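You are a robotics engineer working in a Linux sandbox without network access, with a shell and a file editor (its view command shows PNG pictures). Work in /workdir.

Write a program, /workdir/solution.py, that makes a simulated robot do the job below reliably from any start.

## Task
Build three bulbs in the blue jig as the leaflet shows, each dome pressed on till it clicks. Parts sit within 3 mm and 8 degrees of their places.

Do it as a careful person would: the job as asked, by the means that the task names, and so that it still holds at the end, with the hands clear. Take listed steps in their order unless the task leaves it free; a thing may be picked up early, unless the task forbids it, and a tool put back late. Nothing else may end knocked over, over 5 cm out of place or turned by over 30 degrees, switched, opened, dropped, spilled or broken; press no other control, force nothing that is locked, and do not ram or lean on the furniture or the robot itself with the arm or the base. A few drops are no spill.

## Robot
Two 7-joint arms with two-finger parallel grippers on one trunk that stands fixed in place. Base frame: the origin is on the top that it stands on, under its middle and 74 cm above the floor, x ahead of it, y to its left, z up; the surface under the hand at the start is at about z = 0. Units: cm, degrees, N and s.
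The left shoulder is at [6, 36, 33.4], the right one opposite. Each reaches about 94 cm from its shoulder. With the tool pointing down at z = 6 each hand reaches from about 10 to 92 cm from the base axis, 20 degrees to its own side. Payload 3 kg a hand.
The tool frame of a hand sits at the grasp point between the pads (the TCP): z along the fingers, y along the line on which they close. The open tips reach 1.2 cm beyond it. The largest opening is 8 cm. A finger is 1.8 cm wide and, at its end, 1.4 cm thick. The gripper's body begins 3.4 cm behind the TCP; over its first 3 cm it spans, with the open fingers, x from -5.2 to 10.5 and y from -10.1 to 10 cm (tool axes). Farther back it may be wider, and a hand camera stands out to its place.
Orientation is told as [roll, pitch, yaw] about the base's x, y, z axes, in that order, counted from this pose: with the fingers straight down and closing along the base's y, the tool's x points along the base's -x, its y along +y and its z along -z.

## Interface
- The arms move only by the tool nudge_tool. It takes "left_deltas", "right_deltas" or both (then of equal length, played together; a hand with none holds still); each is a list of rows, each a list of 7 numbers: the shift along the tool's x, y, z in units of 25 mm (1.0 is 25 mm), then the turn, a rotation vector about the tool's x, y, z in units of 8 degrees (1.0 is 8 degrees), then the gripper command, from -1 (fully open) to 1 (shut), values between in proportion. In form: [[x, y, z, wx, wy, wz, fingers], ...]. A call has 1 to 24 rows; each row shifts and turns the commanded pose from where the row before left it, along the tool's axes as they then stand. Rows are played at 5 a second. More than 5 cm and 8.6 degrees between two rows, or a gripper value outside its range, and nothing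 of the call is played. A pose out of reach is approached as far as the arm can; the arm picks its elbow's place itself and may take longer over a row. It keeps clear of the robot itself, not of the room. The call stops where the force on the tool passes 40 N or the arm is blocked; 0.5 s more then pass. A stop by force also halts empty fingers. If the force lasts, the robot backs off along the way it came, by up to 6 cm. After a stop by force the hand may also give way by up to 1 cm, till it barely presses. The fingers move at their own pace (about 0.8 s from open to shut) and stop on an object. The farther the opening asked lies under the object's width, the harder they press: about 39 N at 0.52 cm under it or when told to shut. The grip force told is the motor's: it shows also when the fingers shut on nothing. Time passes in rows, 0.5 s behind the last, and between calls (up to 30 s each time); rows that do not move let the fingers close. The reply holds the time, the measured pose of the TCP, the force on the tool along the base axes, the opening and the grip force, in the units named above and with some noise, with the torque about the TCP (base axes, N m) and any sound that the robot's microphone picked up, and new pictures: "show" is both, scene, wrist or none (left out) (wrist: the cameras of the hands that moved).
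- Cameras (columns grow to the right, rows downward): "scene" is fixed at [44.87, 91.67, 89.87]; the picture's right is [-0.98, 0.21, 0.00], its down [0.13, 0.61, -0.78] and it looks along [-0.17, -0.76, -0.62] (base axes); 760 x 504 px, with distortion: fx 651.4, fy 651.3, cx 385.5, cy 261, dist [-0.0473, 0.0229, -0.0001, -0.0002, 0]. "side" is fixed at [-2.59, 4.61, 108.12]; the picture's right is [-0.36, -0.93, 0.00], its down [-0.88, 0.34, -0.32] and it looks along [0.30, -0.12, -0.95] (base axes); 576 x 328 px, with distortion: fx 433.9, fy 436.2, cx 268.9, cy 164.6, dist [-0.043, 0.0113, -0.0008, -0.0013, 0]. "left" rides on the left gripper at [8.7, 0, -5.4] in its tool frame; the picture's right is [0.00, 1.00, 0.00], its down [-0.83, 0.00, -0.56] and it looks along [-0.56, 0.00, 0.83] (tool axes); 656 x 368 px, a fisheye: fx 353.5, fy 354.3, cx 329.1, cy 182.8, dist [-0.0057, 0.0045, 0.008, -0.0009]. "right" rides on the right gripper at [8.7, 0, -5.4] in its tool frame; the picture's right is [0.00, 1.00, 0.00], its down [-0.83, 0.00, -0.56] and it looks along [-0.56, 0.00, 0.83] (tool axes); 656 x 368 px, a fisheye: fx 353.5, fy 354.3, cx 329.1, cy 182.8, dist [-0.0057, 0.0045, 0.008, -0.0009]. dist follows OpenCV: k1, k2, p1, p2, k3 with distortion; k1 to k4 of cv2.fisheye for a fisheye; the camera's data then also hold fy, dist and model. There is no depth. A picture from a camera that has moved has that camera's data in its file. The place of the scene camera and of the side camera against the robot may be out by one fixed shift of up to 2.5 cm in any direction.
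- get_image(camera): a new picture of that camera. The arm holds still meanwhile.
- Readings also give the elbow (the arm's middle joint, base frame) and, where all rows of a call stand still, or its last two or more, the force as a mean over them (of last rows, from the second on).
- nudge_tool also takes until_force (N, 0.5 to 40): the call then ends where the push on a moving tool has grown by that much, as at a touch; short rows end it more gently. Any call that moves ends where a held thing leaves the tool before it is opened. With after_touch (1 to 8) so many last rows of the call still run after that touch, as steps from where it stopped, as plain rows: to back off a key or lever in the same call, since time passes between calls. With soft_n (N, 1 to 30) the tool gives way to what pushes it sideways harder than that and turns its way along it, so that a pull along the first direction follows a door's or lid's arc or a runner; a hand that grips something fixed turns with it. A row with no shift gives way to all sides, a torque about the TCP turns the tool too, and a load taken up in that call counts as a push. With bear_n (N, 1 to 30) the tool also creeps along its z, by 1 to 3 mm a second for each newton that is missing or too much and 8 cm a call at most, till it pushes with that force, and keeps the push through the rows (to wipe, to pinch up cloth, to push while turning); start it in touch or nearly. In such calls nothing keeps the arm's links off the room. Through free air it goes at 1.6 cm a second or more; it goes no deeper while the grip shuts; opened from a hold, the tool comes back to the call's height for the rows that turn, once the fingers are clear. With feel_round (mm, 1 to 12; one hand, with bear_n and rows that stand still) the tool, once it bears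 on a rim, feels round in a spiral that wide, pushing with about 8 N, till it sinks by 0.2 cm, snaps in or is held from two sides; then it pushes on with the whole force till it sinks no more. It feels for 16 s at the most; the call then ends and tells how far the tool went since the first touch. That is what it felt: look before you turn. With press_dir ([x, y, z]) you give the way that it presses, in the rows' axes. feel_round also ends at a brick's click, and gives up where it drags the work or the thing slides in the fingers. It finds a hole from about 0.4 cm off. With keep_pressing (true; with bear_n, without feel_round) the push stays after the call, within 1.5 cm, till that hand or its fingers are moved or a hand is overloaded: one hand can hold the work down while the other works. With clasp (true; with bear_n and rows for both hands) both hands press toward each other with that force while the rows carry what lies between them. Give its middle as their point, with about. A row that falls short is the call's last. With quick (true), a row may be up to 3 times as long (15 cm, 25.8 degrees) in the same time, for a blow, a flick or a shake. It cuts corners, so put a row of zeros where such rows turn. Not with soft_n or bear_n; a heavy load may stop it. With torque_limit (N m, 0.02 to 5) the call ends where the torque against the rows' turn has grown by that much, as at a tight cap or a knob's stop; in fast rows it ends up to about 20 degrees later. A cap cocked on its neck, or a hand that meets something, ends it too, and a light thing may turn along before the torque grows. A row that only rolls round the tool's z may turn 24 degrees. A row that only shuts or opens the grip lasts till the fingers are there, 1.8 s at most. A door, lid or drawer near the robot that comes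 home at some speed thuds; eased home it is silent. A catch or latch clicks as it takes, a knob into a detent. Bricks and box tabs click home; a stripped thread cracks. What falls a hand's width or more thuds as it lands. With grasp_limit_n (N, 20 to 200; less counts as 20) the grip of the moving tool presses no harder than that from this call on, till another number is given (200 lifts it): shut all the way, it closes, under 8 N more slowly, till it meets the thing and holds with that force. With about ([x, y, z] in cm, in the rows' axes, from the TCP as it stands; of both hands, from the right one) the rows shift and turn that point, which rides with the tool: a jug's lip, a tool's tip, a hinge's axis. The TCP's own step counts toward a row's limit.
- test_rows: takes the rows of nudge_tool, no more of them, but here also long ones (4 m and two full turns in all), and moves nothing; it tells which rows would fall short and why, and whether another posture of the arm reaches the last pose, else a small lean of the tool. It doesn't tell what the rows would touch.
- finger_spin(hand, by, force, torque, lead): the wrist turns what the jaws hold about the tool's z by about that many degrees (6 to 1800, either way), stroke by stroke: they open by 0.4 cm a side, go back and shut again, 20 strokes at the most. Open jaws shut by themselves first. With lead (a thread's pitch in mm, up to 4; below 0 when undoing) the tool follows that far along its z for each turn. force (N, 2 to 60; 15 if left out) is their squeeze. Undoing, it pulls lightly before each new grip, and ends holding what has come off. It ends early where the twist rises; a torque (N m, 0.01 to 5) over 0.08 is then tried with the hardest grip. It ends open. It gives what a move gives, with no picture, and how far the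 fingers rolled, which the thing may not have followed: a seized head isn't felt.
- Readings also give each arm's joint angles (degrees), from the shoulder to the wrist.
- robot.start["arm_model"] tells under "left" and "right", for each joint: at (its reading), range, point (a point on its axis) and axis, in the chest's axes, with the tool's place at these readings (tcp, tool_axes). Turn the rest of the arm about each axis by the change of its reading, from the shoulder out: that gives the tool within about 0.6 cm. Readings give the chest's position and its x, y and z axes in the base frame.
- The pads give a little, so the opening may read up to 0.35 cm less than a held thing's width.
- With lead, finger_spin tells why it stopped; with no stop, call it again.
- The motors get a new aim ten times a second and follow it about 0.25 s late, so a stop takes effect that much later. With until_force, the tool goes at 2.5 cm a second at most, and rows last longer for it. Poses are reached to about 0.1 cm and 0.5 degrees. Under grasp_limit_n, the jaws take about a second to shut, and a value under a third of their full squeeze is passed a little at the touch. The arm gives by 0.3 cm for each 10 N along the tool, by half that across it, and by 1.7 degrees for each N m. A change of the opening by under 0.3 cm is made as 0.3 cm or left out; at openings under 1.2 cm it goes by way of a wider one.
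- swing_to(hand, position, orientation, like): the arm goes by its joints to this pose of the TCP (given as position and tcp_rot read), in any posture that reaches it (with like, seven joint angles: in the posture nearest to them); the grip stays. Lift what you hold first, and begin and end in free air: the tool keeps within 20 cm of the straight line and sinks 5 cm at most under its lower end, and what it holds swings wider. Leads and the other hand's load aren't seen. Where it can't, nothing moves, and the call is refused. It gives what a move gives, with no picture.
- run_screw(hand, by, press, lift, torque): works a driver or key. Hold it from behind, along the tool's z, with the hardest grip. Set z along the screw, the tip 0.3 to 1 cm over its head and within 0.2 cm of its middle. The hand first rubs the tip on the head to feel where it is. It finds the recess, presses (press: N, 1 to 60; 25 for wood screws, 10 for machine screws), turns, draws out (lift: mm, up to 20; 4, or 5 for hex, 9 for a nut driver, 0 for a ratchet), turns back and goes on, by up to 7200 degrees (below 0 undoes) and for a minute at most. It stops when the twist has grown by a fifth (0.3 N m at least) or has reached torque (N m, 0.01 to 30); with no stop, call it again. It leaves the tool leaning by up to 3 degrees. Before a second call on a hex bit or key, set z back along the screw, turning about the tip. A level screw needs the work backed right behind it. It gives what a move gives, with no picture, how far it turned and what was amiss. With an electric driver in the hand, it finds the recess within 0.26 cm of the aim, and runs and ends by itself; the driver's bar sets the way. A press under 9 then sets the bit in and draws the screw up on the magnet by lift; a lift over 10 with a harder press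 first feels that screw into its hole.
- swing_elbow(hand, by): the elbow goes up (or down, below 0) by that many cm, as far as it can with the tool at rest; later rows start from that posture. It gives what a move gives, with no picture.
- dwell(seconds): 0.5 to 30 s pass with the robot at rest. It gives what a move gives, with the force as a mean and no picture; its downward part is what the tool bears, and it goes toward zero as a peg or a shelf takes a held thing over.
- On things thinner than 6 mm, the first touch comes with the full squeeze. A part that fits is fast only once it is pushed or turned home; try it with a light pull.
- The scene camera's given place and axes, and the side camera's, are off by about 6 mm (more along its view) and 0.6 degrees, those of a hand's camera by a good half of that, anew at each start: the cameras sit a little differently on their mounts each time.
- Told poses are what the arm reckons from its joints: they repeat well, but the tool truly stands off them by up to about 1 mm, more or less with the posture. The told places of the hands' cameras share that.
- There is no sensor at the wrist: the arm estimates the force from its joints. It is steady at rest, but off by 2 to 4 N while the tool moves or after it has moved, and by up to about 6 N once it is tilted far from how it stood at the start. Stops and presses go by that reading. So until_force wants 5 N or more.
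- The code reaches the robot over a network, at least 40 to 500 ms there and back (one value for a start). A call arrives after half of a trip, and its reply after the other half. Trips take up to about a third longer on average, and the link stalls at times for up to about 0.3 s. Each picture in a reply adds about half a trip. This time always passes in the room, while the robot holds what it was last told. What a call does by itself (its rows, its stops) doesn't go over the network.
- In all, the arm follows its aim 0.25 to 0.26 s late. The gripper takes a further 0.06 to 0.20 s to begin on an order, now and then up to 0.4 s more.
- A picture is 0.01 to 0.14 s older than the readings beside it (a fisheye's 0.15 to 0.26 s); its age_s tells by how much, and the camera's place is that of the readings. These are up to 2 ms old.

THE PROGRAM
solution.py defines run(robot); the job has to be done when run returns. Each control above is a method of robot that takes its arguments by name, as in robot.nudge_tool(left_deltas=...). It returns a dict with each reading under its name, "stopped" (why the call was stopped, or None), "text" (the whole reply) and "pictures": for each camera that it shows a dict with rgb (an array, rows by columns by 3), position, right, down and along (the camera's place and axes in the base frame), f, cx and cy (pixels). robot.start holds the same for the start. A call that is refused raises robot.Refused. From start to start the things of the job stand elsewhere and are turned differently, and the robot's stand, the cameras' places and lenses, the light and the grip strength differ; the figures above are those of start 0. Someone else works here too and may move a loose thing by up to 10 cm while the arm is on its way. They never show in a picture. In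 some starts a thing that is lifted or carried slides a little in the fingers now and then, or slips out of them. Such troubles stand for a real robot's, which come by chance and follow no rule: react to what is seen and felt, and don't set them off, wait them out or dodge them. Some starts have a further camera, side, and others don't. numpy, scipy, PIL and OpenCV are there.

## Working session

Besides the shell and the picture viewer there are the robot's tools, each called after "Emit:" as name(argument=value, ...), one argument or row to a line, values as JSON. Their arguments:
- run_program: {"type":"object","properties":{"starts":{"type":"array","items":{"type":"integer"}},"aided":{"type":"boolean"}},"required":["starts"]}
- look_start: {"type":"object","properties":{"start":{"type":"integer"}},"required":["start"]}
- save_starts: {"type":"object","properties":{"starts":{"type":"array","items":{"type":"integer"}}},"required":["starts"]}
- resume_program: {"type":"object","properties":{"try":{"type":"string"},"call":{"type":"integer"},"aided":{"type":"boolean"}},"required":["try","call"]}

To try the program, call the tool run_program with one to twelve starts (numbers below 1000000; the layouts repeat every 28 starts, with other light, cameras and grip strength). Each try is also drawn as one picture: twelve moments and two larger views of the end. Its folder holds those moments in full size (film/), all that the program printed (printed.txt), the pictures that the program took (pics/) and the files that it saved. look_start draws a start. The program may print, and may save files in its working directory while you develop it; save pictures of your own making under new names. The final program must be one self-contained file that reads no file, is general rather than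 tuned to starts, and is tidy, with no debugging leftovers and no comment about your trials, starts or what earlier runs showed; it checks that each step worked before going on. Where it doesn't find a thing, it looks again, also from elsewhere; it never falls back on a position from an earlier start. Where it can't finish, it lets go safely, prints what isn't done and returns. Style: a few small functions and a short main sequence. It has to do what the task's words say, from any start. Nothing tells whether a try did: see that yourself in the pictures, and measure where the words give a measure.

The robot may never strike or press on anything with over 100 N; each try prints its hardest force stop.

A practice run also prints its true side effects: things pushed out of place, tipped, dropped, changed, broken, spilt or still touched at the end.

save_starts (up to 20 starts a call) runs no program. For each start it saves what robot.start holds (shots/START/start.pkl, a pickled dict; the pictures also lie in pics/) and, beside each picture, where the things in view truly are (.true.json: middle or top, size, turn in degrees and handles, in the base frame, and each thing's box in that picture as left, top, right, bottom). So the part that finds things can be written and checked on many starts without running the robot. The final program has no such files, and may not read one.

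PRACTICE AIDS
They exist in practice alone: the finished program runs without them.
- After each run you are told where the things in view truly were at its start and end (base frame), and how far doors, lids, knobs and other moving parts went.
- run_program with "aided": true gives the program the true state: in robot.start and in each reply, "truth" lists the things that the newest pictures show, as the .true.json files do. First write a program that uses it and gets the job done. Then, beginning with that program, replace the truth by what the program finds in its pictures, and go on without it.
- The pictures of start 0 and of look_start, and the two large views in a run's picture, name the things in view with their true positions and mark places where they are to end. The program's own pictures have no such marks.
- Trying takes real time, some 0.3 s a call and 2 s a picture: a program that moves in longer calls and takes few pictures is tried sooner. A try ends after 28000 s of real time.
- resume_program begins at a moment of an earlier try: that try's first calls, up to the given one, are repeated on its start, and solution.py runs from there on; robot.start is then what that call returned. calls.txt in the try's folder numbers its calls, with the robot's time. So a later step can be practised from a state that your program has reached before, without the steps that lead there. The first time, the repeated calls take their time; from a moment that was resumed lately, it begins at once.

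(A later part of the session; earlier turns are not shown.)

```bash
cd /workdir && cat src/55_shapes.py src/65_bench.py src/78_close.py
```

```text
# ---------------------------------------------------------------- what the things look like

PITCH = 8.8             # between the jig's sockets
JIG_TOP, TRAY_TOP = 1.15, 0.6
TRAY_HALF = np.array([11.4, 7.15])

BODY_PROFILE = np.array([(0, 2.4), (1.18, 2.4), (2.85, 5.7), (2.85, 6.8), (0, 6.8)])
PLATE_PROFILE = np.array([(0, 0), (2.53, 0), (2.53, 0.15), (0, 0.15)])
KNOB_PROFILE = np.array([(0, 0.15), (0.6, 0.15), (0.6, 1.4), (0, 1.4)])
DOME_PROFILE = np.array([(0, 0), (2.55, 0)] + [(2.95 * np.cos(a), 1.15 + 2.95 * np.sin(a))
                                               for a in np.radians(np.linspace(-12, 90, 18))])


def body_edges(eye):
    outline = lathe_outline(BODY_PROFILE, eye)
    return np.concatenate([outline, hoop(2.68, 6.8, 1, eye, 36)]) if eye[2] > 9.5 else outline


def plate_edges(eye):
    disc = lathe_outline(PLATE_PROFILE, eye)
    if eye[2] < 0:
        return disc
    return np.concatenate([disc[passes(disc, eye, 1.4) > 0.7], lathe_outline(KNOB_PROFILE, eye, 24) * [[1], [-1]]])


def dome_edges(eye):
    return lathe_outline(DOME_PROFILE, eye)


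def jig_outline(eye):
    """The long sides of the jig's plate, and its ends beside the clamps; blue counts as bright."""
    edges = []
    for side in (1, -1):
        z = JIG_TOP if eye[1] * side < 2.97 else 0.0
        edges.append(line([-12.45, side * 2.97, z], [12.45, side * 2.97, z], -side * Y, eye, 40))
        z = JIG_TOP if eye[0] * side < 12.45 else 0.0
        edges += [line([side * 12.45, y * 1.5, z], [side * 12.45, y * 2.9, z], -side * X, eye, 4) for y in (1, -1)]
    edges = np.concatenate(edges)
    return edges[np.min([passes(edges, eye, z, i * PITCH * X) for i in (-1, 0, 1) for z in (2, 3.1)], 0) > 2]


def jig_rings(eye):
    """The near outer and the far inner edges of the sockets' lit tops."""
    edges = []
    for centre in np.outer([-1, 0, 1], PITCH * X):
        out = circle(1.0, 0.0, 40)
        toward, unslotted = out @ unit((eye - centre) * [1, 1, 0]), np.abs(out[:, 1]) > 0.4
        edges += [hoop(1.8, 3.1, -1, eye, 40, centre)[unslotted & (toward > 0.3)],
                  hoop(1.13, 2.88, 1, eye, 40, centre)[unslotted & (toward < -0.3)]]
    return np.concatenate(edges)


def tray_edges(eye):
    """The outline of the dark tray."""
    edges = []
    for out, along in ((X, Y), (-X, Y), (Y, X), (-Y, X)):
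        far, half = np.abs([out[:2], along[:2]]) @ TRAY_HALF
        middle = far * out + TRAY_TOP * (eye @ out < far) * Z
        edges.append(line(middle - half * along, middle + half * along, out, eye, 30))
    return np.concatenate(edges)


def driver_blocks(eye):
    """The driver's convex pieces from back to front, each with how green and how yellow it is."""
    board = [(grid([-0.8, 0.8], [-0.45, -0.29], [0, 3]), (1, 0))]
    coil = [(grid([-0.73, 0.73], [-0.29, 0.45], [0.1, 1.2]), (0, 1))]
    caps = [(np.vstack([circle(0.37, z, 12) + [x, 0.08, 0] for z in (1.7, 2.95)]), (0.3, 0)) for x in (-0.4, 0.4)]
    pieces = coil + caps if eye[2] > 1.5 else caps + coil
    return board + pieces if eye[1] > -0.29 else pieces + board


class Kind:
    """A kind of part. Its frame has its origin in the middle of its foot and z up along its axis."""

    def __init__(self, name, edges, middle, height, width, grip, seat, solids, balls, rests):
        self.name, self.edges, self.solids, self.balls = name, edges, solids, np.vstack(balls)
        self.middle, self.height = middle * Z, height
        self.width = width          # between the fingers
        self.grip = grip            # how far above its foot the fingertips end
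        self.seat = seat            # how far above the top its foot is in a finished bulb
        self.rests = rests          # the poses in which it can lie on a level top, each with the yaws that differ


def lying(axis, angle, pivot, height, roll=0):
    """A part's pose when it is tipped over about the point at pivot on its axis, which comes to lie at height."""
    return pose(height * Z, turn(axis, angle) @ turn(Z, roll)) @ pose(-pivot * Z)


BODY = Kind('body', body_edges, 5.0, 6.8, 5.7, 5.15, 1.2,
            lambda T: [drum(T, 1.4, (0, 2.8)), drum(T, 2.1, (2.8, 4.2)), drum(T, 2.85, (4.2, 6.8))],
            [[0, 0, 1.2, 1.2], [0, 0, 3.4, 1.6], balls_of(circle(1.9, 5.85, 10), 0.95)],
            [(pose(), [0]), (lying(Y, 72.5, 5.0, 2.5), range(0, 360, 20))])
DRIVER = Kind('driver', None, 1.5, 3.0, 0.9, 2.5, 4.0,
              lambda T: [box(T, (-0.8, 0.8), (-0.45, 0.45), (0, 3))],
              [balls_of(grid([-0.4, 0.4], [0], [0.45, 1.5, 2.55]), 0.45)],
              [(T, range(0, 360, 15)) for T in [pose()] + [lying(Y, 90, 1.5, height, roll) for roll, height in (
                  (0, 0.8), (90, 0.45), (180, 0.8), (270, 0.45))]])
PLATE = Kind('plate', plate_edges, 0.15, 1.4, 1.2, 0.4, 7.1,
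             lambda T: [drum(T, 2.55, (0, 0.15)), drum(T, 0.6, (0, 1.4))],
             [balls_of(circle(2.2, 0.35, 16), 0.35), [0, 0, 0.7, 0.7]],
             [(pose(), [0])])
DOME = Kind('dome', dome_edges, 1.15, 4.1, 5.9, 0.5, 7.35,
            lambda T: [drum(T, 2.95, (0, 2.7)), drum(T, 2.5, (2.7, 4.1))],
            [balls_of(circle(1.8, 1.15, 10), 1.15), [0, 0, 2.1, 2.0]],
            [(pose(), [0])])
KINDS = [BODY, DRIVER, PLATE, DOME]


class Part:
    def __init__(self, kind, T, match=1.0, distance=0.0):
        self.kind, self.T = kind, T
        self.match, self.distance = match, distance     # how well it fitted its picture, and from how far
        self.inspected = False                          # whether it has been seen from nearby, its turn included
        self.moved = False                              # whether the robot has set it down where it is
        self.missed = []                                # arms and tool poses with which it wasn't picked up

    def update(self, new):
        """Takes over a new sighting. A round part that has kept its place has also kept its turn."""
        if self.kind is not new.kind or self.upright != new.upright or np.linalg.norm(new.middle - self.middle) > 0.8:
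            self.inspected = False
        elif self.upright and self.kind is not DRIVER:
            new.T = pose(new.T[:3, 3], self.T[:3, :3])
        self.kind, self.T, self.match, self.distance = new.kind, new.T, new.match, new.distance

    @property
    def middle(self):
        return apply(self.T, self.kind.middle)

    @property
    def upright(self):
        return tilt_of(self.T) < 20

    @property
    def solids(self):
        return self.kind.solids(self.T)

    @property
    def hull(self):
        balls = carried(self.T, self.kind.balls)
        return (balls[:, None, :3] + balls[:, None, 3:] * unit(grid(*[[-1, 0, 1]] * 3))).reshape(-1, 3)
# ---------------------------------------------------------------- what is known of the bench

REACH_ALONG = 58        # the job's things lie within this distance to either side of the jig
WALL = 44               # and the wall stands this far behind it
ROOMY, TIGHT, GRAZING = 0.35, 0.05, -0.4        # gaps between a hand at work and the outlines of the things round it
CELLS = grid(MAP_X, MAP_Y, [1.5]).reshape(len(MAP_X), len(MAP_Y), 3)


def bare(view):
    return ramp(np.abs(view.grey - 80), 45, 25) * ramp(np.abs(view.blue), 0.08, 0.04)


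def guess_jig(views):
    blue = mosaic(views, lambda view: ramp(view.blue, 0.07, 0.14), JIG_TOP)
    return find_oblong(blue, mosaic(views, bare, 0.5), (12.45, 2.97), range(-180, 0, 5))


class Bench:
    def __init__(self):
        self.jig = self.tray = None
        self.origin = pose([24, 0, 0])      # the base's axes at the jig; till it is found, as near as it may be
        self.fixed = [level(13), self.across(14, 27.5)]     # till more has been seen
        self.screens = []           # corners of things that hide the top
        self.parts = []             # the loose ones
        self.bulbs = [[], [], []]   # the parts that sit in each socket
        self.unchecked = None       # the plan by which a part was put in that has still to be checked
        self.seen = np.zeros(CELLS.shape[:2], bool)
        self.margin = ROOMY

    def but(self, **changes):
        other = copy(self)
        vars(other).update(changes)
        return other

    def set_jig(self, T):
        first, self.origin = self.jig is None, pose(T[:3, 3] * [1, 1, 0])
        self.jig = self.origin @ pose(rotation=turn(Z, yaw_of(T[:3, 0])))
        if first:
            self.fixed = [level(LOOSE_HEIGHT), self.across(14, 27.5), *self.surroundings()]

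    def across(self, behind, height, span=(-200, 200)):
        """All that lies farther than this behind the jig, up to the height."""
        return box(self.origin, (behind, 90), span, (0, height))

    def surroundings(self):
        """Room for whatever stands beyond the job's own stretch of the bench."""
        spans = (-200, -REACH_ALONG - 6), (REACH_ALONG + 6, 200)
        return [self.across(behind, height, span) for span in spans for behind, height in ((-14, 13), (19, 27.5))]

    def find_fixtures(self, views):
        near = np.abs(CELLS[..., 1] - self.jig[1, 3]) < REACH_ALONG - 15
        self.fixed = [*self.surroundings(), box(self.jig, (-12.5, 12.5), (-3, 3), (0, JIG_TOP)),
                      box(self.jig, (-14.7, 14.7), (-1.15, 1.15), (0, 0.32))]
        self.fixed += [drum(self.jig @ pose(x * X), 0.5, (0, 0.55)) for x in (-13.55, 13.55)]
        self.fixed += [drum(self.jig @ pose(i * PITCH * X), 1.8, (0, 3.1)) for i in (-1, 0, 1)]

        white = mosaic(views, whiteness, 0.3)
        foot, score = find_oblong(white, 1 - white, (21, 1.2), np.arange(-120, -60, 1.5), near, open_back=True)
        if score > 0.6:
            board = foot @ pose(-1.2 * Y, turn(X, -36))
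            self.fixed += [box(board, (-21.7, 21.7), (-0.5, 9), (0, 33.2)), box(foot, (-21.7, 21.7), (6, 21), (0, 10))]
            self.screens.append(np.vstack([apply(board, grid([-22, 22], [-0.3], [0, 33])),
                                           apply(foot, grid([-22, 22], [21], [0]))]))
        else:
            self.fixed.append(self.across(19, 27.5))

        dark = mosaic(views, lambda view: ramp(view.grey, 95, 45) * ramp(np.abs(view.blue), 0.08, 0.04), 0.6)
        tray, score = find_oblong(dark, (1 - dark) * mosaic(views, bare, 0.6), TRAY_HALF, range(-180, 0, 3), near)
        if score > 0.12:
            self.tray = tray = fit_tray(views, tray)
            self.fixed.append(box(tray, *np.outer(TRAY_HALF + 0.1, [-1, 1]), (0, TRAY_TOP)))
            for x in (-7.7, 0, 7.7):
                self.fixed += [drum(tray @ pose([x, -4, 0]), 1.9, (0, 2.5)),
                               box(tray, (x - 1.2, x + 1.2), (3.8, 5.6), (0, 1.6))]

        red = mosaic(views, lambda view: ramp(view.red, 0.15, 0.25), 3) > 0.5
        labels, count = ndimage.label(ndimage.binary_opening(red & (np.abs(CELLS[..., 0] - 25) < 25), iterations=3))
        for i in range(count):
            centre, size, angle = cv2.minAreaRect(CELLS[labels == i + 1, :2].astype(np.float32))
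            self.fixed.append(box(pose([*centre, 0], turn(Z, angle)), *np.outer(np.add(size, 1.5), [-0.5, 0.5]), (0, 3.1)))

    def on_tray(self, point):
        return self.tray is not None and (np.abs(apply(inv(self.tray), point)[:2]) < TRAY_HALF).all()

    def floor(self, point):
        if (np.abs(apply(inv(self.jig), point)[:2]) < [12.45, 2.97]).all():
            return JIG_TOP
        return TRAY_TOP * self.on_tray(point)

    def within(self, points):
        return (np.abs(points - self.jig[:3, 3] + 3 * X)[..., :2] < [31, REACH_ALONG]).all(-1)

    def solids(self, without=()):
        parts = [part for part in sum(self.bulbs, self.parts) if part not in without]
        return [self.across(WALL, 150), *MAST, *self.fixed, *(solid for part in parts for solid in part.solids)]

    def seat(self, kind, socket):
        """Where a part belongs. The driver's board is toward the robot, and all else goes by the body."""
        if self.bulbs[socket]:
            return self.bulbs[socket][0].T @ pose((kind.seat - BODY.seat) * Z)
        return self.jig @ pose([(socket - 1) * PITCH, 0, kind.seat])

    def open_sockets(self, kind):
        return [i for i, bulb in enumerate(self.bulbs) if len(bulb) == KINDS.index(kind)]

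    def loose(self, kind):
        return [part for part in self.parts if part.kind is kind]

    def missing(self, kind):
        return sum(len(bulb) <= KINDS.index(kind) for bulb in self.bulbs) - len(self.loose(kind))

    def notice(self, view):
        """Brings the list of loose parts up to date with a picture."""
        for corners in self.screens + [part.hull for bulb in self.bulbs for part in bulb]:
            view.hide(corners)
        rows, columns = view.grey.shape
        ground = view.on_level(grid(range(rows), range(columns))[:, ::-1].reshape(rows, columns, 2), 2.0)
        allowed = self.within(ground) & (view.hidden == 0) & (unit(view.eye - ground)[..., 2] > 0.64)
        found = find_white_parts(view, allowed, self.floor) + find_drivers(view, allowed, self.floor)
        found = [part for part in found if view.shows(view.project(part.hull)).mean() > 0.75]
        for part in found:
            view.hide(part.hull)

        def plain(points):
            round_them = view.shows(view.project(points[..., None, :] + circle(2.5, 0, 8))).all(-1)
            return round_them & (unit(view.eye - points)[..., 2] > 0.75)

        self.seen |= plain(CELLS) & (np.linalg.norm(view.eye - CELLS, axis=-1) < 52)
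        for old in list(self.parts):
            room = 1.5 if old.kind is DRIVER else 3.5
            new = min((p for p in found if (p.kind is DRIVER) == (old.kind is DRIVER)),
                      key=lambda p: np.linalg.norm(p.middle - old.middle), default=None)
            if new and np.linalg.norm(new.middle - old.middle) < room:
                found.remove(new)
                if new.distance < max(old.distance, 30):
                    old.update(new)
            elif plain(old.middle) and np.linalg.norm(old.middle - view.eye) < max(old.distance, 35):
                self.parts.remove(old)
        self.parts += found
# ---------------------------------------------------------------- measuring at close range

def hide_nearer(view, bench, point, but=()):
    for part in sum(bench.bulbs, bench.parts):
        if part not in but and np.linalg.norm(part.middle - view.eye) < np.linalg.norm(point - view.eye):
            view.hide(part.hull)


def refit(view, bench, part):
    """Looks for the part where it was last seen. Whether it is there, as far as the picture can tell."""
    hide_nearer(view, bench, part.middle, [part])
    if view.shows(view.project(part.hull)).mean() < 0.6:
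        return True
    if part.kind is DRIVER:
        new = fit_driver(view, part.T, (-4, 0, 4))
    else:
        new = fit_white_part(view, part.kind, part.T)
    if new is None or new.match < (0.8 if part.kind is DRIVER else 0.55):
        return False
    part.T = new.T
    return True


def fit_held_white_part(view, tool, held, width):
    """A dome gives a little in the grip, and any part may have slid down."""
    def shape(eye):
        edges = held.kind.edges(eye)
        x, y, _ = apply(T, edges[:, 0]).T
        return edges[(x > 0) | (np.abs(y) < width / 2 + 0.1)]

    squash = min((width + 0.15) / DOME.width, 1) if held.kind is DOME else 1
    to_camera = inv(view.T) @ tool @ np.diag([1, squash, 1, 1])
    spread, best = [0.3, 0.1, 0.3, 1, 0.01 if held.kind is DOME else 5, 0.01], (held.T, 0)
    for slide in np.arange(0, 1.7 if held.kind is BODY else 1, 0.4):
        T = shifted(held.T, -slide * tool[2, :3])
        x, match, _ = fit_edges([(view, view.grey, shape)], lambda x: [to_camera @ twist(x) @ T], spread, (14, 9, 5, 3, 2))
        if match > best[1] + 0.05:
            best = twist(x) @ T, match
    return best


def fit_held_driver(view, tool, held):
    """The picture can't tell how far off the driver is; on the line of sight, the likeliest place is taken."""
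    pinch = pose([0, 0, 0.9])
    fits = []
    for angle in range(-24, 25, 3):
        match, T, pixel = match_driver(view, [tool @ pinch @ pose(rotation=turn(Y, angle)) @ inv(pinch) @ held.T], 0.8, 22)
        fits.append((match - 0.01 * (angle != 0) - 0.001 * abs(angle), T, pixel))
    match, T, pixel = max(fits, key=lambda fit: fit[0])
    if T is None:
        return held.T, 0
    T, eye, sight = inv(tool) @ T, apply(inv(tool), view.eye), view.rays(pixel) @ tool[:3, :3]
    middle, weights = apply(T, DRIVER.middle), sight / np.array([0.13, 0.13, 0.07]) ** 2
    return shifted(T, eye + sight * ((middle - eye) @ weights) / (sight @ weights) - middle), match


def measure_held(arm, view):
    """Finds how the part really sits between the fingers."""
    if not arm.holds:
        raise Stuck(f'the {arm.held.kind.name} has slipped out of the fingers')
    if arm.held.kind is DRIVER:
        T, match = fit_held_driver(view, arm.tool, arm.held)
    else:
        T, match = fit_held_white_part(view, arm.tool, arm.held, arm.width)
    arm.held.match = match
    if match > (0.75 if arm.held.kind is DRIVER else 0.45):
        arm.held.T = T


def measure_seat(view, bench, socket, kind):
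    """How far the socket, or the rim of the body in it, is from where it was thought to be."""
    bulb = bench.bulbs[socket]
    hide_nearer(view, bench, bench.seat(BODY, socket)[:3, 3], bulb)
    if bulb:
        old, point = bulb[0].T, BODY.height * Z
        new, match, _ = fit_pose(view, body_edges, old, [0.3, 0.3, 0.3, 0.5, 0.5, 0.01], (9, 5, 3, 2), pivot=BODY.height)
    else:
        old, point = bench.jig, [(socket - 1) * PITCH, 0, 3.1]
        new, match = fit_jig(view, old, [0.3, 0.3, 0.15, 0.3, 0.3, 1], (9, 5, 3, 2))
    expected, seen = apply(old, point), apply(new, point)
    if kind is DRIVER:      # like the driver itself, the rim is placed by its known height
        seen = view.on_level(view.project(seen), expected[2])
    return (seen - expected) * (match > 0.4)
```

```bash
cd /workdir && cat src/35_solids.py src/40_arm.py; cat dev/t_sock.py; cat dev/log.py
```

```text
# ---------------------------------------------------------------- solids and clearance

def box(T, x, y, z):
    """A box in the frame T, from its spans along the axes."""
    spans = np.array([x, y, z], float)
    return inv(T @ pose(spans.mean(1))), (spans[:, 1] - spans[:, 0]) / 2


def drum(T, radius, z):
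    """A cylinder round the z axis of the frame T."""
    return inv(T @ pose([0, 0, np.mean(z)])), np.array([radius, (z[1] - z[0]) / 2])


def clearance(balls, solids, cap=8.0):
    """How far each set of balls (..., n, 4: centre and radius) keeps from the solids, up to cap."""
    least = np.full(balls.shape[:-1], cap)
    centres = balls[..., :3].reshape(-1, 3)
    low, high = centres.min(0), centres.max(0)
    for to_solid, half in solids:
        middle = inv(to_solid)[:3, 3]
        if np.linalg.norm(middle - np.clip(middle, low, high)) > np.linalg.norm(half) + cap + 7:
            continue
        p = np.abs(apply(to_solid, balls[..., :3]))
        if len(half) == 2:
            p = np.stack([np.hypot(p[..., 0], p[..., 1]), p[..., 2]], -1)
        p -= half
        depth = np.linalg.norm(np.maximum(p, 0), axis=-1) + np.minimum(p.max(-1), 0)
        least = np.minimum(least, depth - balls[..., 3])
    return least.min(-1)


def balls_of(points, radius):
    return np.hstack([points, np.full((len(points), 1), radius)])


def carried(T, balls):
    """Balls moved by a pose or by each of a stack of poses."""
    centres = np.einsum('...ij,nj->...ni', T[..., :3, :3], balls[:, :3]) + T[..., None, :3, 3]
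    return np.concatenate([centres, np.broadcast_to(balls[:, 3:], centres.shape[:-1] + (1,))], -1)


PALM = np.vstack([
    balls_of(grid([-1.3, 1.3], np.linspace(-9.5, 9.5, 11), [-4.1]), 0.75),
    balls_of(grid([0], np.linspace(-8.2, 8.2, 7), [-5.8, -8.6]), 2.25),
    balls_of(grid([-4.65], [-1.05, 1.05], [-4.85, -7.2]), 0.75),
    balls_of(grid([9.3], [-0.6, 0.6], [-5.4]), 0.85),
    balls_of(grid([10], [-0.6, 0.6], [-6.4]), 0.7),
    [[-3.8, 0, -6, 1.55], [8.9, 0, -6.3, 1.8], [6, 0, -8, 1.5], [0, 0, -10.5, 3.3], [0, 0, -14, 4.6]],
    balls_of(grid([0], [-6.5, 6.5], [-13]), 2.6)])


def finger_balls(opening):
    pad = balls_of(grid([-0.55, 0.55], opening / 2 + np.array([0.35, 1.05]), [0.85, -0.2]), 0.4)
    root = balls_of(grid([0], [opening / 2 + 1.4], [-1.4, -2.6]), 1.2)
    return np.vstack([pad, root, pad * [1, -1, 1, 1], root * [1, -1, 1, 1]])


def hand_balls(opening):
    return np.vstack([PALM, finger_balls(opening)])


def lowest(balls):
    return (balls[..., 2] - balls[..., 3]).min(-1)


# Balls round the links of the stretched arm: link, place from the shoulder, radius.
LINK_BALLS = np.array([
    [0, 0, 0, -15, 6], [0, 0, 0, -8, 6.3], [0, 0, 0, 0, 6.3], [0, 0, 7, 0, 6], [0, 0, -7, 0, 6],
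    [1, 0, 0, 8, 6.5], [1, 0, 0, 15, 6], [2, 0, 0, 21, 6], [2, 3, 0, 27, 6],
    [2, 8.25, 5.5, 31.6, 5.8], [2, 8.25, -5.5, 31.6, 5.8], [3, 4, 0, 37, 6], [3, 0, 0, 42, 5.7],
    [4, 0, 0, 48, 5.5], [4, 0, 0, 55, 6], [4, 0, 5, 62, 5.7], [4, 0, -5, 62, 5.7],
    [4, 0, 6, 70, 5.3], [4, 0, -6, 70, 5.3], [4, 0, 0, 70, 5.3],
    [5, -8.8, 0, 68, 4.8], [5, -8.8, 0, 73, 4.8]], float)


def apart(balls, others):
    """The least gap between each set of balls (n, a, 4) and the others (n or 1, b, 4)."""
    offsets = balls[:, :, None, :3] - others[:, None, :, :3]
    return (np.sqrt((offsets ** 2).sum(-1)) - balls[:, :, None, 3] - others[:, None, :, 3]).min((1, 2))


def level(height):
    return box(pose(), (-30, 120), (-200, 200), (-20, height))


MAST = [drum(pose(), 5.3, (0, 6)), box(pose(), (-12, 8.1), (-3.4, 3.4), (5, 11)),
        box(pose([0, 0, 10], turn(Y, -10)), (-7, 1), (-2.5, 2.5), (0, 110))]
# ---------------------------------------------------------------- moving an arm

LOOSE_HEIGHT = 7.4      # no loose part stands higher
TRAVEL_MARGIN = 1.5
PARKED = np.array([-80, -10, 0, 105, 0, 65, 0.0])       # folded away, high and to the arm's own side


class Stuck(Exception):
    """A step can't be done as it was planned."""


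class Impasse(Exception):
    """The job can't go on."""


class Refusal(Stuck):
    """The robot has refused a call, and nothing has moved."""


def hide_fingers(view, tool, opening):
    for section in ([(-0.25, 1.4), (1.6, 1.4), (-0.25, -1.0), (1.9, -0.5)],
                    [(0, -0.5), (1.8, -0.3), (2.9, -2.0), (2.9, -3.4), (0.6, -3.4)]):
        corners = np.array([(x, opening / 2 + y, z) for y, z in section for x in (-1.15, 1.15)])
        for side in (1, -1):
            view.hide(apply(tool, corners * [1, side, 1]))


class Arm:
    def __init__(self, robot, reading, name):
        self.robot, self.reading, self.name = robot, reading, name
        self.chain = Chain(reading['arm_model'][name], self.told('chest position'))
        self.base = self.chain.shoulder * [1, 1, 0]
        self.side = np.sign(self.base[1])
        self.keep_out = [drum(pose(self.base * [1, side, 1] - back * X), 10.45, (-5, height))   # for the hands
                         for side in (1, -1) for back, height in ((0, 18), (2.5, 14))]
        self.camera = inv(self.tool) @ View(reading['pictures'][name]).told
        self.mount = np.eye(4)              # how the camera really sits against its told place
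        self.calibrated = False
        self.sent, self.opening = self.tool, 8.0        # what was last commanded
        self.held = None                    # the part between the fingers, its pose in the tool's frame
        self.other = None
        self.sounds = []
        self.trail = []                     # postures that the arm has come by
        self.failed = []                    # postures that it didn't get to
        self.refused = []                   # pairs of postures between which it wouldn't swing

    def told(self, key):
        return np.array(self.reading[key], float)

    @property
    def tool(self):
        angles = self.told(self.name + '_tcp_rot')
        return pose(self.told(self.name + '_position'), Rotation.from_euler('xyz', angles, True).as_matrix() @ DOWN)

    @property
    def joints(self):
        return self.told(self.name + '_joint angles')

    @property
    def width(self):
        return float(self.reading[self.name + '_width'])

    @property
    def holds(self):
        return self.held is not None and self.width > 0.5

    def heard(self, sound):
        return any(sound in heard for heard in self.sounds)

    def call(self, control, **arguments):
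        try:
            reply = getattr(self.robot, control)(**arguments)
        except self.robot.Refused as refusal:
            raise Refusal(f'{control} was refused: {refusal}') from None
        self.reading.update(reply)
        self.sounds += [str(reply['heard'])] if reply.get('heard') else []
        return reply

    def nudge(self, steps, **options):
        grip = float(np.clip(1 - self.opening / 4, -1, 1))
        rows = [[float(v) for v in np.r_[step[:3] / 2.5, step[3:] / 8]] + [grip] for step in steps]
        return self.call('nudge_tool', **{self.name + '_deltas': rows}, **options)

    def move(self, T, stride=1.5, within=0.25, **options):
        """Goes to T in a straight line. With until_force, it tells whether it has touched something."""
        distance, angle = gap(self.sent, T)
        n = int(np.clip(np.ceil(max(distance / stride, angle / 5)), 1, 24))
        way = [between(self.sent, T, i / n) for i in range(n + 1)]
        steps = [inv(a) @ b for a, b in zip(way, way[1:])]
        reply = self.nudge([np.r_[step[:3, 3], rotvec(step[:3, :3])] for step in steps], **options)
        touched = bool(reply['stopped']) and 'until_force' in options
        short = reply['stopped'] or any('out of reach' in key for key in reply) or gap(self.tool, T)[0] > 1.2
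        self.sent = self.tool if short else T
        if self.held and not self.holds:
            raise Stuck(f'the {self.held.kind.name} has slipped out of the fingers')
        if not touched and (reply['stopped'] or gap(self.sent, T)[0] > within):
            raise Stuck(f"the {self.name} hand didn't get to its place")
        return touched

    def grip(self, opening, force=25):
        self.opening = opening
        if self.nudge([np.zeros(6)], grasp_limit_n=force)['stopped']:
            self.sent = self.tool

    def look(self):
        self.call('dwell', seconds=0.5)
        view = View(self.call('get_image', camera=self.name)['pictures'][self.name])
        view.T = view.told @ self.mount
        return view

    def hide_robot(self, view):
        hide_fingers(view, self.tool, self.width)
        view.hide_balls(np.vstack([self.chain.balls(self.joints)[0, :15], self.other.balls(self.other.joints)]))
        for base in (self.base, self.other.base):
            view.hide(base + np.vstack([circle(7, 0), circle(5.5, 14), grid([-14, -2], [-9.5, 9.5], [0, 2])]))
        view.hide(np.vstack([circle(5, 0), circle(5, 5)]))
        view.hide(grid([-12, 7.6], [-3, 3], [8, 11]))

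    @property
    def load(self):
        return carried(self.held.T, self.held.kind.balls) if self.held else np.zeros((0, 4))

    def balls(self, q):
        hand = carried(self.chain.tool(q)[0], PALM[PALM[:, 3] > 1])
        return np.vstack([self.chain.balls(q)[0], hand, balls_of(self.chain.tool(q)[:, :3, 3], 5)])

    def leeway(self, q, hand, solids, other):
        """The room that each posture has to spare against the robot, and with its links against the solids."""
        links = self.chain.balls(q)
        fore = np.concatenate([links[:, LINK_BALLS[:, 0] >= 4], carried(self.chain.tool(q), hand)], 1)
        bulky = fore[:, fore[0, :, 3] > 1]
        return np.min([clearance(links[:, 7:], solids) - 2, lowest(links[:, 7:]) - 1, clearance(fore, self.keep_out),
                       apart(bulky, links[:, LINK_BALLS[:, 0] <= 1]) - 3,
                       apart(np.concatenate([links[:, 5:13], bulky], 1), self.other.balls(other)[None]) - 4.5], 0)

    def posture(self, poses, hand, solids, least=0):
        """The easiest posture at the first of the poses from which the tool can pass through all, and its cost."""
        q = self.chain.postures(poses[-1], 6)
        cost = np.abs(q[:, [2, 4]]).sum(1) / 150 + np.abs(q - self.joints).max(1) / 200
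        for failed in self.failed:
            cost += 6 * (np.abs(q - failed).max(1) < 30)
        order = np.argsort(cost + np.maximum(14 - self.chain.slack(q), 0) / 4)
        for batch in filter(len, (order[:6], order[6:60:2])):
            at, slack, leeway = q[batch], 99.0, 99.0
            for T in poses[::-1]:
                at, there = self.chain.follow(at, T)
                slack = np.minimum(slack, self.chain.slack(at) * there)
                leeway = np.minimum(leeway, self.leeway(at, hand, solids, PARKED))
            total = cost[batch] + np.maximum(14 - slack, 0) / 4 + np.maximum(2 - leeway, 0)
            total[(slack < 2.5) | (leeway < least)] = np.inf
            if np.isfinite(total.min()):
                return at[total.argmin()], total.min()
        return None, np.inf

    def room(self, q, solids, ends, extra):
        """The room to spare in each posture on the way.

        Away from the ends, the hand keeps above all loose parts and up to extra farther from all things."""
        tools, hand = self.chain.tool(q), hand_balls(self.width)
        balls = carried(tools, np.vstack([hand, self.load]))
        away = np.linalg.norm(tools[:, None, :2, 3] - ends[:, :2], axis=2).min(1) - 7
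        gaps = np.minimum(clearance(balls, solids), lowest(balls) - LOOSE_HEIGHT * (away > 0))
        return np.minimum(gaps - TRAVEL_MARGIN - np.clip(away / 6, 0, extra),
                          self.leeway(q, hand, solids, self.other.joints) + 0.7)

    def can_swing(self, a, b, *setting):
        """Whether the tool keeps near enough to the straight line from a to b, and the way is clear.

        The way may be as tight as its ends; from a very tight end, it has to lead straight into the free."""
        q = np.linspace(a, b, int(np.abs(b - a).max() / 1.5) + 3)
        way = self.chain.tool(q)[:, :3, 3]
        chord = np.linspace(way[0], way[-1], 30)
        if (np.linalg.norm(way[:, None] - chord, axis=2).min(1).max() > 16
                or way[:, 2].min() < min(way[0, 2], way[-1, 2]) - 3.5):
            return False
        room = self.room(q, *setting)
        gained = np.minimum(np.maximum.accumulate(room), np.maximum.accumulate(room[::-1])[::-1])
        return (room + 0.1 > np.maximum(min(room[0], room[-1], 0), np.minimum(gained, -0.8))).all()

    def waypoints(self, ends, scattered):
        """The two end postures, and others by way of which the arm might get from one to the other."""
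        tools = self.chain.tool(ends)
        raised = [self.chain.follow(ends, pose(shift) @ tools, lever, 6)[0] for shift, lever in (
            (4 * Z, 25), (9 * Z, 25), (9 * Z, 2), (17 * Z, 10), (30 * Z, 5), ([10, 0, 10], 10), ([-10, 0, 10], 10),
            ([8, 20 * self.side, 14], 5), ([5, -20 * self.side, 14], 5))]
        hubs = [[q1, -25, 0, 125, 0, 80, q7] for q1 in range(-90, 91, 45) for q7 in (-100, 20)]
        middles = ends.mean(0) + grid([0], [-25, 0], [0], [-25, -50], [0], [0, 30], [0])
        shares = np.clip(np.linspace(-0.5, 1.5, scattered), 0, 1)[:, None]
        anywhere = ends[0] + shares * (ends[1] - ends[0]) + np.random.default_rng(0).normal(0, 22, (scattered, 7))
        return np.vstack([ends, np.clip(np.vstack([*raised, hubs, middles, anywhere, *self.trail[-10:]]),
                                        self.chain.low + 2, self.chain.high - 2)])

    def route(self, goal, solids):
        """Postures that lead to the goal by clear swings."""
        for scattered, extra in ((0, 3), (100, 3), (200, 0)):
            nodes = self.waypoints(np.array([self.joints, goal]), scattered)
            setting = solids, self.chain.tool(nodes[:2])[:, :3, 3], extra
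            nodes = np.vstack([nodes[:2], nodes[2:][self.room(nodes[2:], *setting) > -0.1]])
            places = self.chain.tool(nodes)[:, :3, 3]
            cost = 1 + np.abs(nodes[:, None] - nodes).max(2) / 90 + np.linalg.norm(places[:, None] - places, axis=2) / 25
            for a, b in self.refused:
                cost[np.outer(np.abs(nodes - a).max(1) < 10, np.abs(nodes - b).max(1) < 10)] = 0
            cost, clear = np.minimum(cost, cost.T), set()
            for _ in range(300):
                before = dijkstra(cost, indices=1, return_predecessors=True)[1]
                path = [0]
                while path[-1] not in (1, -9999):
                    path.append(before[path[-1]])
                if path[-1] != 1:
                    break
                for i, j in set(zip(path, path[1:])) - clear:
                    if not self.can_swing(nodes[i], nodes[j], *setting):
                        cost[i, j] = cost[j, i] = 0
                        break
                    clear.add((i, j))
                else:
                    return nodes[path[1:]]
        self.failed.append(goal)
        raise Stuck('there is no clear way')

    def swing(self, q, T, depth=0):
        """A swing that is refused is made in two halves, as the robot won't turn its wrist over at once with a load."""
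        angles = Rotation.from_matrix(T[:3, :3] @ DOWN).as_euler('xyz', True)
        start = self.joints
        try:
            reply = self.call('swing_to', hand=self.name, position=T[:3, 3].tolist(), orientation=angles.tolist(),
                              like=q.tolist())
        except Refusal:
            middle = (q + start) / 2
            if depth > 4 or np.abs(q - middle).max() < 6:
                raise
            self.swing(middle, self.chain.tool(middle)[0], depth + 1)
            return self.swing(q, T, depth + 1)
        self.trail.append(start)
        arrived = not reply['stopped'] and gap(self.tool, T)[0] < 0.5
        self.sent = T if arrived else self.tool
        if not arrived or self.held and not self.holds:
            raise Stuck(f"the {self.name} arm was stopped on its way")

    def travel(self, q, solids, T=None):
        """Swings to the posture q, which has the tool at T.

        Where a swing is refused or ends in another posture than planned, it finds a new way from there."""
        for _ in range(8):
            *way, _ = self.route(q, solids)
            try:
                for posture in way:
                    self.swing(posture, self.chain.tool(posture)[0])
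                    if np.abs(self.joints - posture).max() > 7:
                        break
                else:
                    posture = q
                    return self.swing(q, self.chain.tool(q)[0] if T is None else T)
            except Refusal:
                if np.abs(self.joints - q).max() < 15:
                    break
            self.refused.append((self.joints, posture))
        self.failed.append(q)
        raise Stuck(f'the {self.name} arm finds no way')

    @property
    def parked(self):
        return bool(np.abs(self.joints - PARKED).max() < 10)

    def park(self, solids):
        if not self.parked:
            self.travel(PARKED, solids)

    def viewpoint(self, point, distance, solids, dislike):
        """The handiest posture and tool pose from which the camera looks at the point, and their cost."""
        outward = yaw_of(point - self.base)
        level_lean = np.degrees(np.arcsin(-self.camera[0, 2]))
        options = []
        for swivel, tilt, bearing in grid(range(-150, 181, 30), [0, 12, 24, 34], range(0, 360, 60)):
            if tilt or not bearing:
                R = turn(turn(Z, outward + swivel + bearing) @ Y, tilt) @ pointing(outward + swivel, level_lean)
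                options.append((dislike(swivel, tilt, R), pose(point - R @ apply(self.camera, distance * Z), R)))
        best, hand = (8.0, None, None), hand_balls(self.width)
        for extra, T in sorted(options, key=lambda option: option[0]):
            if extra > best[0] - 0.7:
                break
            if clearance(carried(T, hand), solids + [level(LOOSE_HEIGHT)]) > TRAVEL_MARGIN + 0.3:
                q, cost = self.posture([T], hand, solids)
                if cost + extra < best[0] and self.sees(q, T, point):
                    best = cost + extra, q, T
        return best

    def sees(self, q, T, point):
        """Whether no part of the robot stands in the line of sight."""
        sight = balls_of(np.linspace(apply(T, self.camera[:3, 3]), point, 12)[1:], 1.0)[None]
        others = np.vstack([self.chain.balls(q)[0, :13], self.other.balls(PARKED)])
        bases = [drum(pose(arm.base), 6.5, (0, 15)) for arm in (self, self.other)]
        return min(apart(sight, others[None])[0], clearance(sight, bases + MAST)[0]) > 0
# which sockets can take a driver / body / plate / dome, for stands of the robot
import sys; A=sys.argv[1:]; sys.argv=sys.argv[:1]; __name__='x'
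exec(open('/workdir/dev/t_plan.py').read())
arms,b0,d=load(56)
kind=KN[A[0]]
for jx in map(float,A[1:]):
  row=[]
  for jy in np.arange(-58,20,5):
    M=pose([jx-b0.jig[0,3],jy-b0.jig[1,3],0]); b=b0.but(jig=M@b0.jig,origin=M@b0.origin,fixed=[(T@inv(M),h) for T,h in b0.fixed],parts=[])
    b.bulbs=[[Part(BODY,b.jig@pose([(i-1)*PITCH,0,1.2]))] for i in range(3)]
    part=Part(kind,pose([40,0,0])); s=''
    for i in range(3):
        if kind is BODY: b.bulbs=[[Part(BODY,b.jig@pose([(k-1)*PITCH,0,1.2]))]*(k!=i) for k in range(3)]
        ok=[any(place_posture(a,b,part,g,b.seat(kind,i),i)[0] is not None for g in fitting_grasps(b,part)) for a in arms]
        s+='-RLB'[2*ok[0]+ok[1]]
    row.append('%d:%s'%(jy,s))
  print(jx,' '.join(row),flush=True)


# ======== dev logging
import pickle, time, traceback, builtins
np.set_printoptions(precision=2, suppress=True, linewidth=220)
LIMIT = 2000
_LOG = open('log.txt', 'w'); _ST = {'clock': 0, 'truth': None, 'n': 0, 'calls': 0, 'tag': []}; _T0 = time.time()
def log(*a): builtins.print('%4d %6.1f' % (_ST['calls'], _ST['clock']), '  ' * len(_ST['tag']), *a, file=_LOG, flush=True)
def fmt(a):
    if isinstance(a, Part): return '<%s %s yaw%.0f tilt%.1f m%.2f d%.0f>' % (a.kind.name, a.T[:3, 3], yaw_of(a.T[:3, 0]), tilt_of(a.T), a.match, a.distance)
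    if isinstance(a, Kind): return a.name
    if isinstance(a, Stroke): return '<stroke %s %s %s %s>' % (a.arm.name, fmt(a.part), fmt(a.start), a.shift)
    if isinstance(a, Arm): return a.name
    if isinstance(a, Plan): return '<plan %s %s cost%.1f sock%s goal%s g%s>' % (a.arm.name, fmt(a.part), a.cost, a.socket, a.goal[:3, 3], rotvec(a.grasp.tool[:3, :3] @ DOWN).round())
    if isinstance(a, np.ndarray) and a.shape == (4, 4): return 'T%s%s' % (a[:3, 3], rotvec(a[:3, :3] if a[2, 2] > 0 else a[:3, :3] @ DOWN).round(1))
    if isinstance(a, (View, Bench)) or callable(a): return ''
    if isinstance(a, (list, tuple)): return '' if a and isinstance(a[0], (Arm, View)) else '[' + ' '.join(fmt(x) for x in a) + ']'
    if isinstance(a, float): return '%.2f' % a
    return str(a)
def _wrap(name, enter):
    f = globals().get(name)
    if f is None: return
    def g(*a, **k):
        if enter: log(name, *[fmt(x) for x in a])
        _ST['tag'].append(name); t = time.process_time()
        try: r = f(*a, **k)
        except Stuck as e: log('STUCK', e); raise
        finally: _ST['tag'].pop()
        if r is not None or not enter: log('=' if enter else name + ' =', fmt(r), '(%.1fs)' % (time.process_time() - t) if time.process_time() - t > 3 else '')
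        return r
    globals()[name] = g
for _n in 'find_jig calibrate search inspect pick set_down insert check recover put_aside drag'.split(): _wrap(_n, True)
for _n in 'fit_mount pocket_turn press'.split(): _wrap(_n, False)
_call = Arm.call
_TR = open('trace.txt', 'w'); _CALLS = open('calls.pkl', 'wb')
def _c(self, control, **a):
    q0 = self.joints
    if _ST['clock'] > LIMIT: raise SystemExit
    try: r = _call(self, control, **a)
    except Stuck as e:
        log('REFUSED', control, self.name, 'from', fmt(self.tool), q0, 'to', np.array(a.get('position')), np.array(a.get('like')), 'other', self.other.joints, 'w', self.width); raise
    _ST['calls'] += 1; _ST['clock'] = r.get('clock', _ST['clock'])
    pickle.dump((control, a, {k: v for k, v in r.items() if k not in ('pictures', 'text')}), _CALLS); _CALLS.flush()
    rows = a.get(self.name + '_deltas')
    what = ('n%d g%.2f ' % (len(rows), 4 - 4 * rows[0][6]) + ' '.join('%s=%s' % (k[:5], v) for k, v in a.items() if 'deltas' not in k)) if rows else ('off%.0f' % np.abs(self.joints - a['like']).max() if 'like' in a else '')
    builtins.print('%4d %6.1f' % (_ST['calls'], _ST['clock']), '/'.join(_ST['tag'][-1:]), self.name[0], control[:5], what, fmt(self.tool), 'w%.2f' % self.width, 'F', self.told(self.name + '_ft_force').round(0), self.joints.round() if 'like' in a else '', str(r.get('stopped') or '')[:18], r.get('heard') or '', file=_TR, flush=True)
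    if r.get('stopped') or r.get('heard'): log('!', str(r.get('stopped'))[11:17], str(r.get('stopped'))[30:70].replace('the force on the tool changed', 'F'), r.get('heard') or '', self.tool[:3, 3], 'w', self.width, 'foot %.2f' % (self.tool @ self.held.T)[2, 3] if self.held else '')
    if control == 'get_image':
        _ST['n'] += 1; tr = r.get('truth'); tr = tr['things'] if isinstance(tr, dict) else tr
        pickle.dump(dict(pic=r['pictures'][self.name], p=self.tool[:3, 3], R=self.tool[:3, :3], arm=self.name, w=self.width, truth=tr, q=self.joints, qo=self.other.joints,
                         mount=self.mount, tag='/'.join(_ST['tag']), held=self.held and (self.held.kind.name, self.held.T)), open('v%03d.pkl' % _ST['n'], 'wb'))
        _ST['truth'] = tr
        log('pic', _ST['n'], self.name[0], fmt(self.tool))
    return r
Arm.call = _c
_run = run
def run(robot):
    try: _run(robot)
    except Exception: log(traceback.format_exc()); raise
    finally: log('real', time.time() - _T0, 'cpu', time.process_time())
_route = Arm.route
def _r2(self, goal, solids):
    try: return _route(self, goal, solids)
    except Stuck: log('NO ROUTE', self.name, self.joints, goal, self.chain.tool(np.array([self.joints, goal]))[:, :3, 3].ravel()); raise
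Arm.route = _r2

def _true(kind, near):
    ts = [t for t in _ST['truth'] or [] if t['name'].endswith(kind.name)]
    t = min(ts, key=lambda t: np.linalg.norm(np.array(t['centre']) - near), default=None)
    return t
def _err(part, T):
    c = apply(T, part.kind.height / 2 * Z); t = _true(part.kind, c)
    if t is None: return np.full(3, np.nan), ''
    return c - t['centre'], 'tilt %.1f/%s yaw %.0f/%s' % (tilt_of(T), t.get('tilt'), yaw_of(T[:3, 0]), t.get('yaw'))
_refit = refit
def refit(view, bench, part):
    old = part.T; r = _refit(view, bench, part); e, n = _err(part, part.T)
    log('REFIT', part.kind.name, r, 'moved', part.T[:3, 3] - old[:3, 3], 'err', e, n); return r
_mh = measure_held
def measure_held(arm, view):
    old = arm.held.T; _mh(arm, view); e, n = _err(arm.held, arm.tool @ arm.held.T); e0, _ = _err(arm.held, arm.tool @ old); _ST['he'] = e; _ST['R'] = arm.tool[:3, :3]
    log('HELD', arm.held.kind.name, 'm%.2f w%.2f' % (arm.held.match, arm.width), 'prior err', e0 @ _ST['R'], 'err', e @ _ST['R'], n)
_ms = measure_seat
def measure_seat(view, bench, socket, kind):
    r = _ms(view, bench, socket, kind); est = bench.seat(BODY, socket)[:3, 3] + r + 3.4 * Z
    t = _true(BODY, est) if bench.bulbs[socket] else None
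    tc = np.array(t['centre']) if t else np.array([round(bench.jig[0, 3] - .2) + .2, round(bench.jig[1, 3]) - (socket - 1) * PITCH, 4.6])
    log('SEAT shift', r, 'err', (est - tc) @ _ST['R'], 'REL', (est - tc - _ST['he']) @ _ST['R']); return r
def _dump(name, arms, bench):
    P = lambda p: (p.kind.name, p.T, p.match, p.distance)
    pickle.dump(dict(jig=bench.jig,tray=bench.tray,fixed=bench.fixed,screens=bench.screens,seen=bench.seen,parts=[P(p) for p in bench.parts],bulbs=[[P(p) for p in b] for b in bench.bulbs],mounts=[a.mount for a in arms],failed=[a.failed for a in arms]),open(name,'wb'))
_cp = choose_plan
def choose_plan(arms, bench, kind):
    _dump('last.pkl', arms, bench); t = time.process_time(); r = _cp(arms, bench, kind)
    if time.process_time() - t > 15: log('NOTE plan%.0fs' % (time.process_time() - t))
    return r
_fa = fit_all
def fit_all(arms, bench, kind):
    if kind is BODY:
        _dump('bench.pkl', arms, bench)
    log('=====', kind.name, [len(bench.loose(k)) for k in KINDS]); _fa(arms, bench, kind)
```

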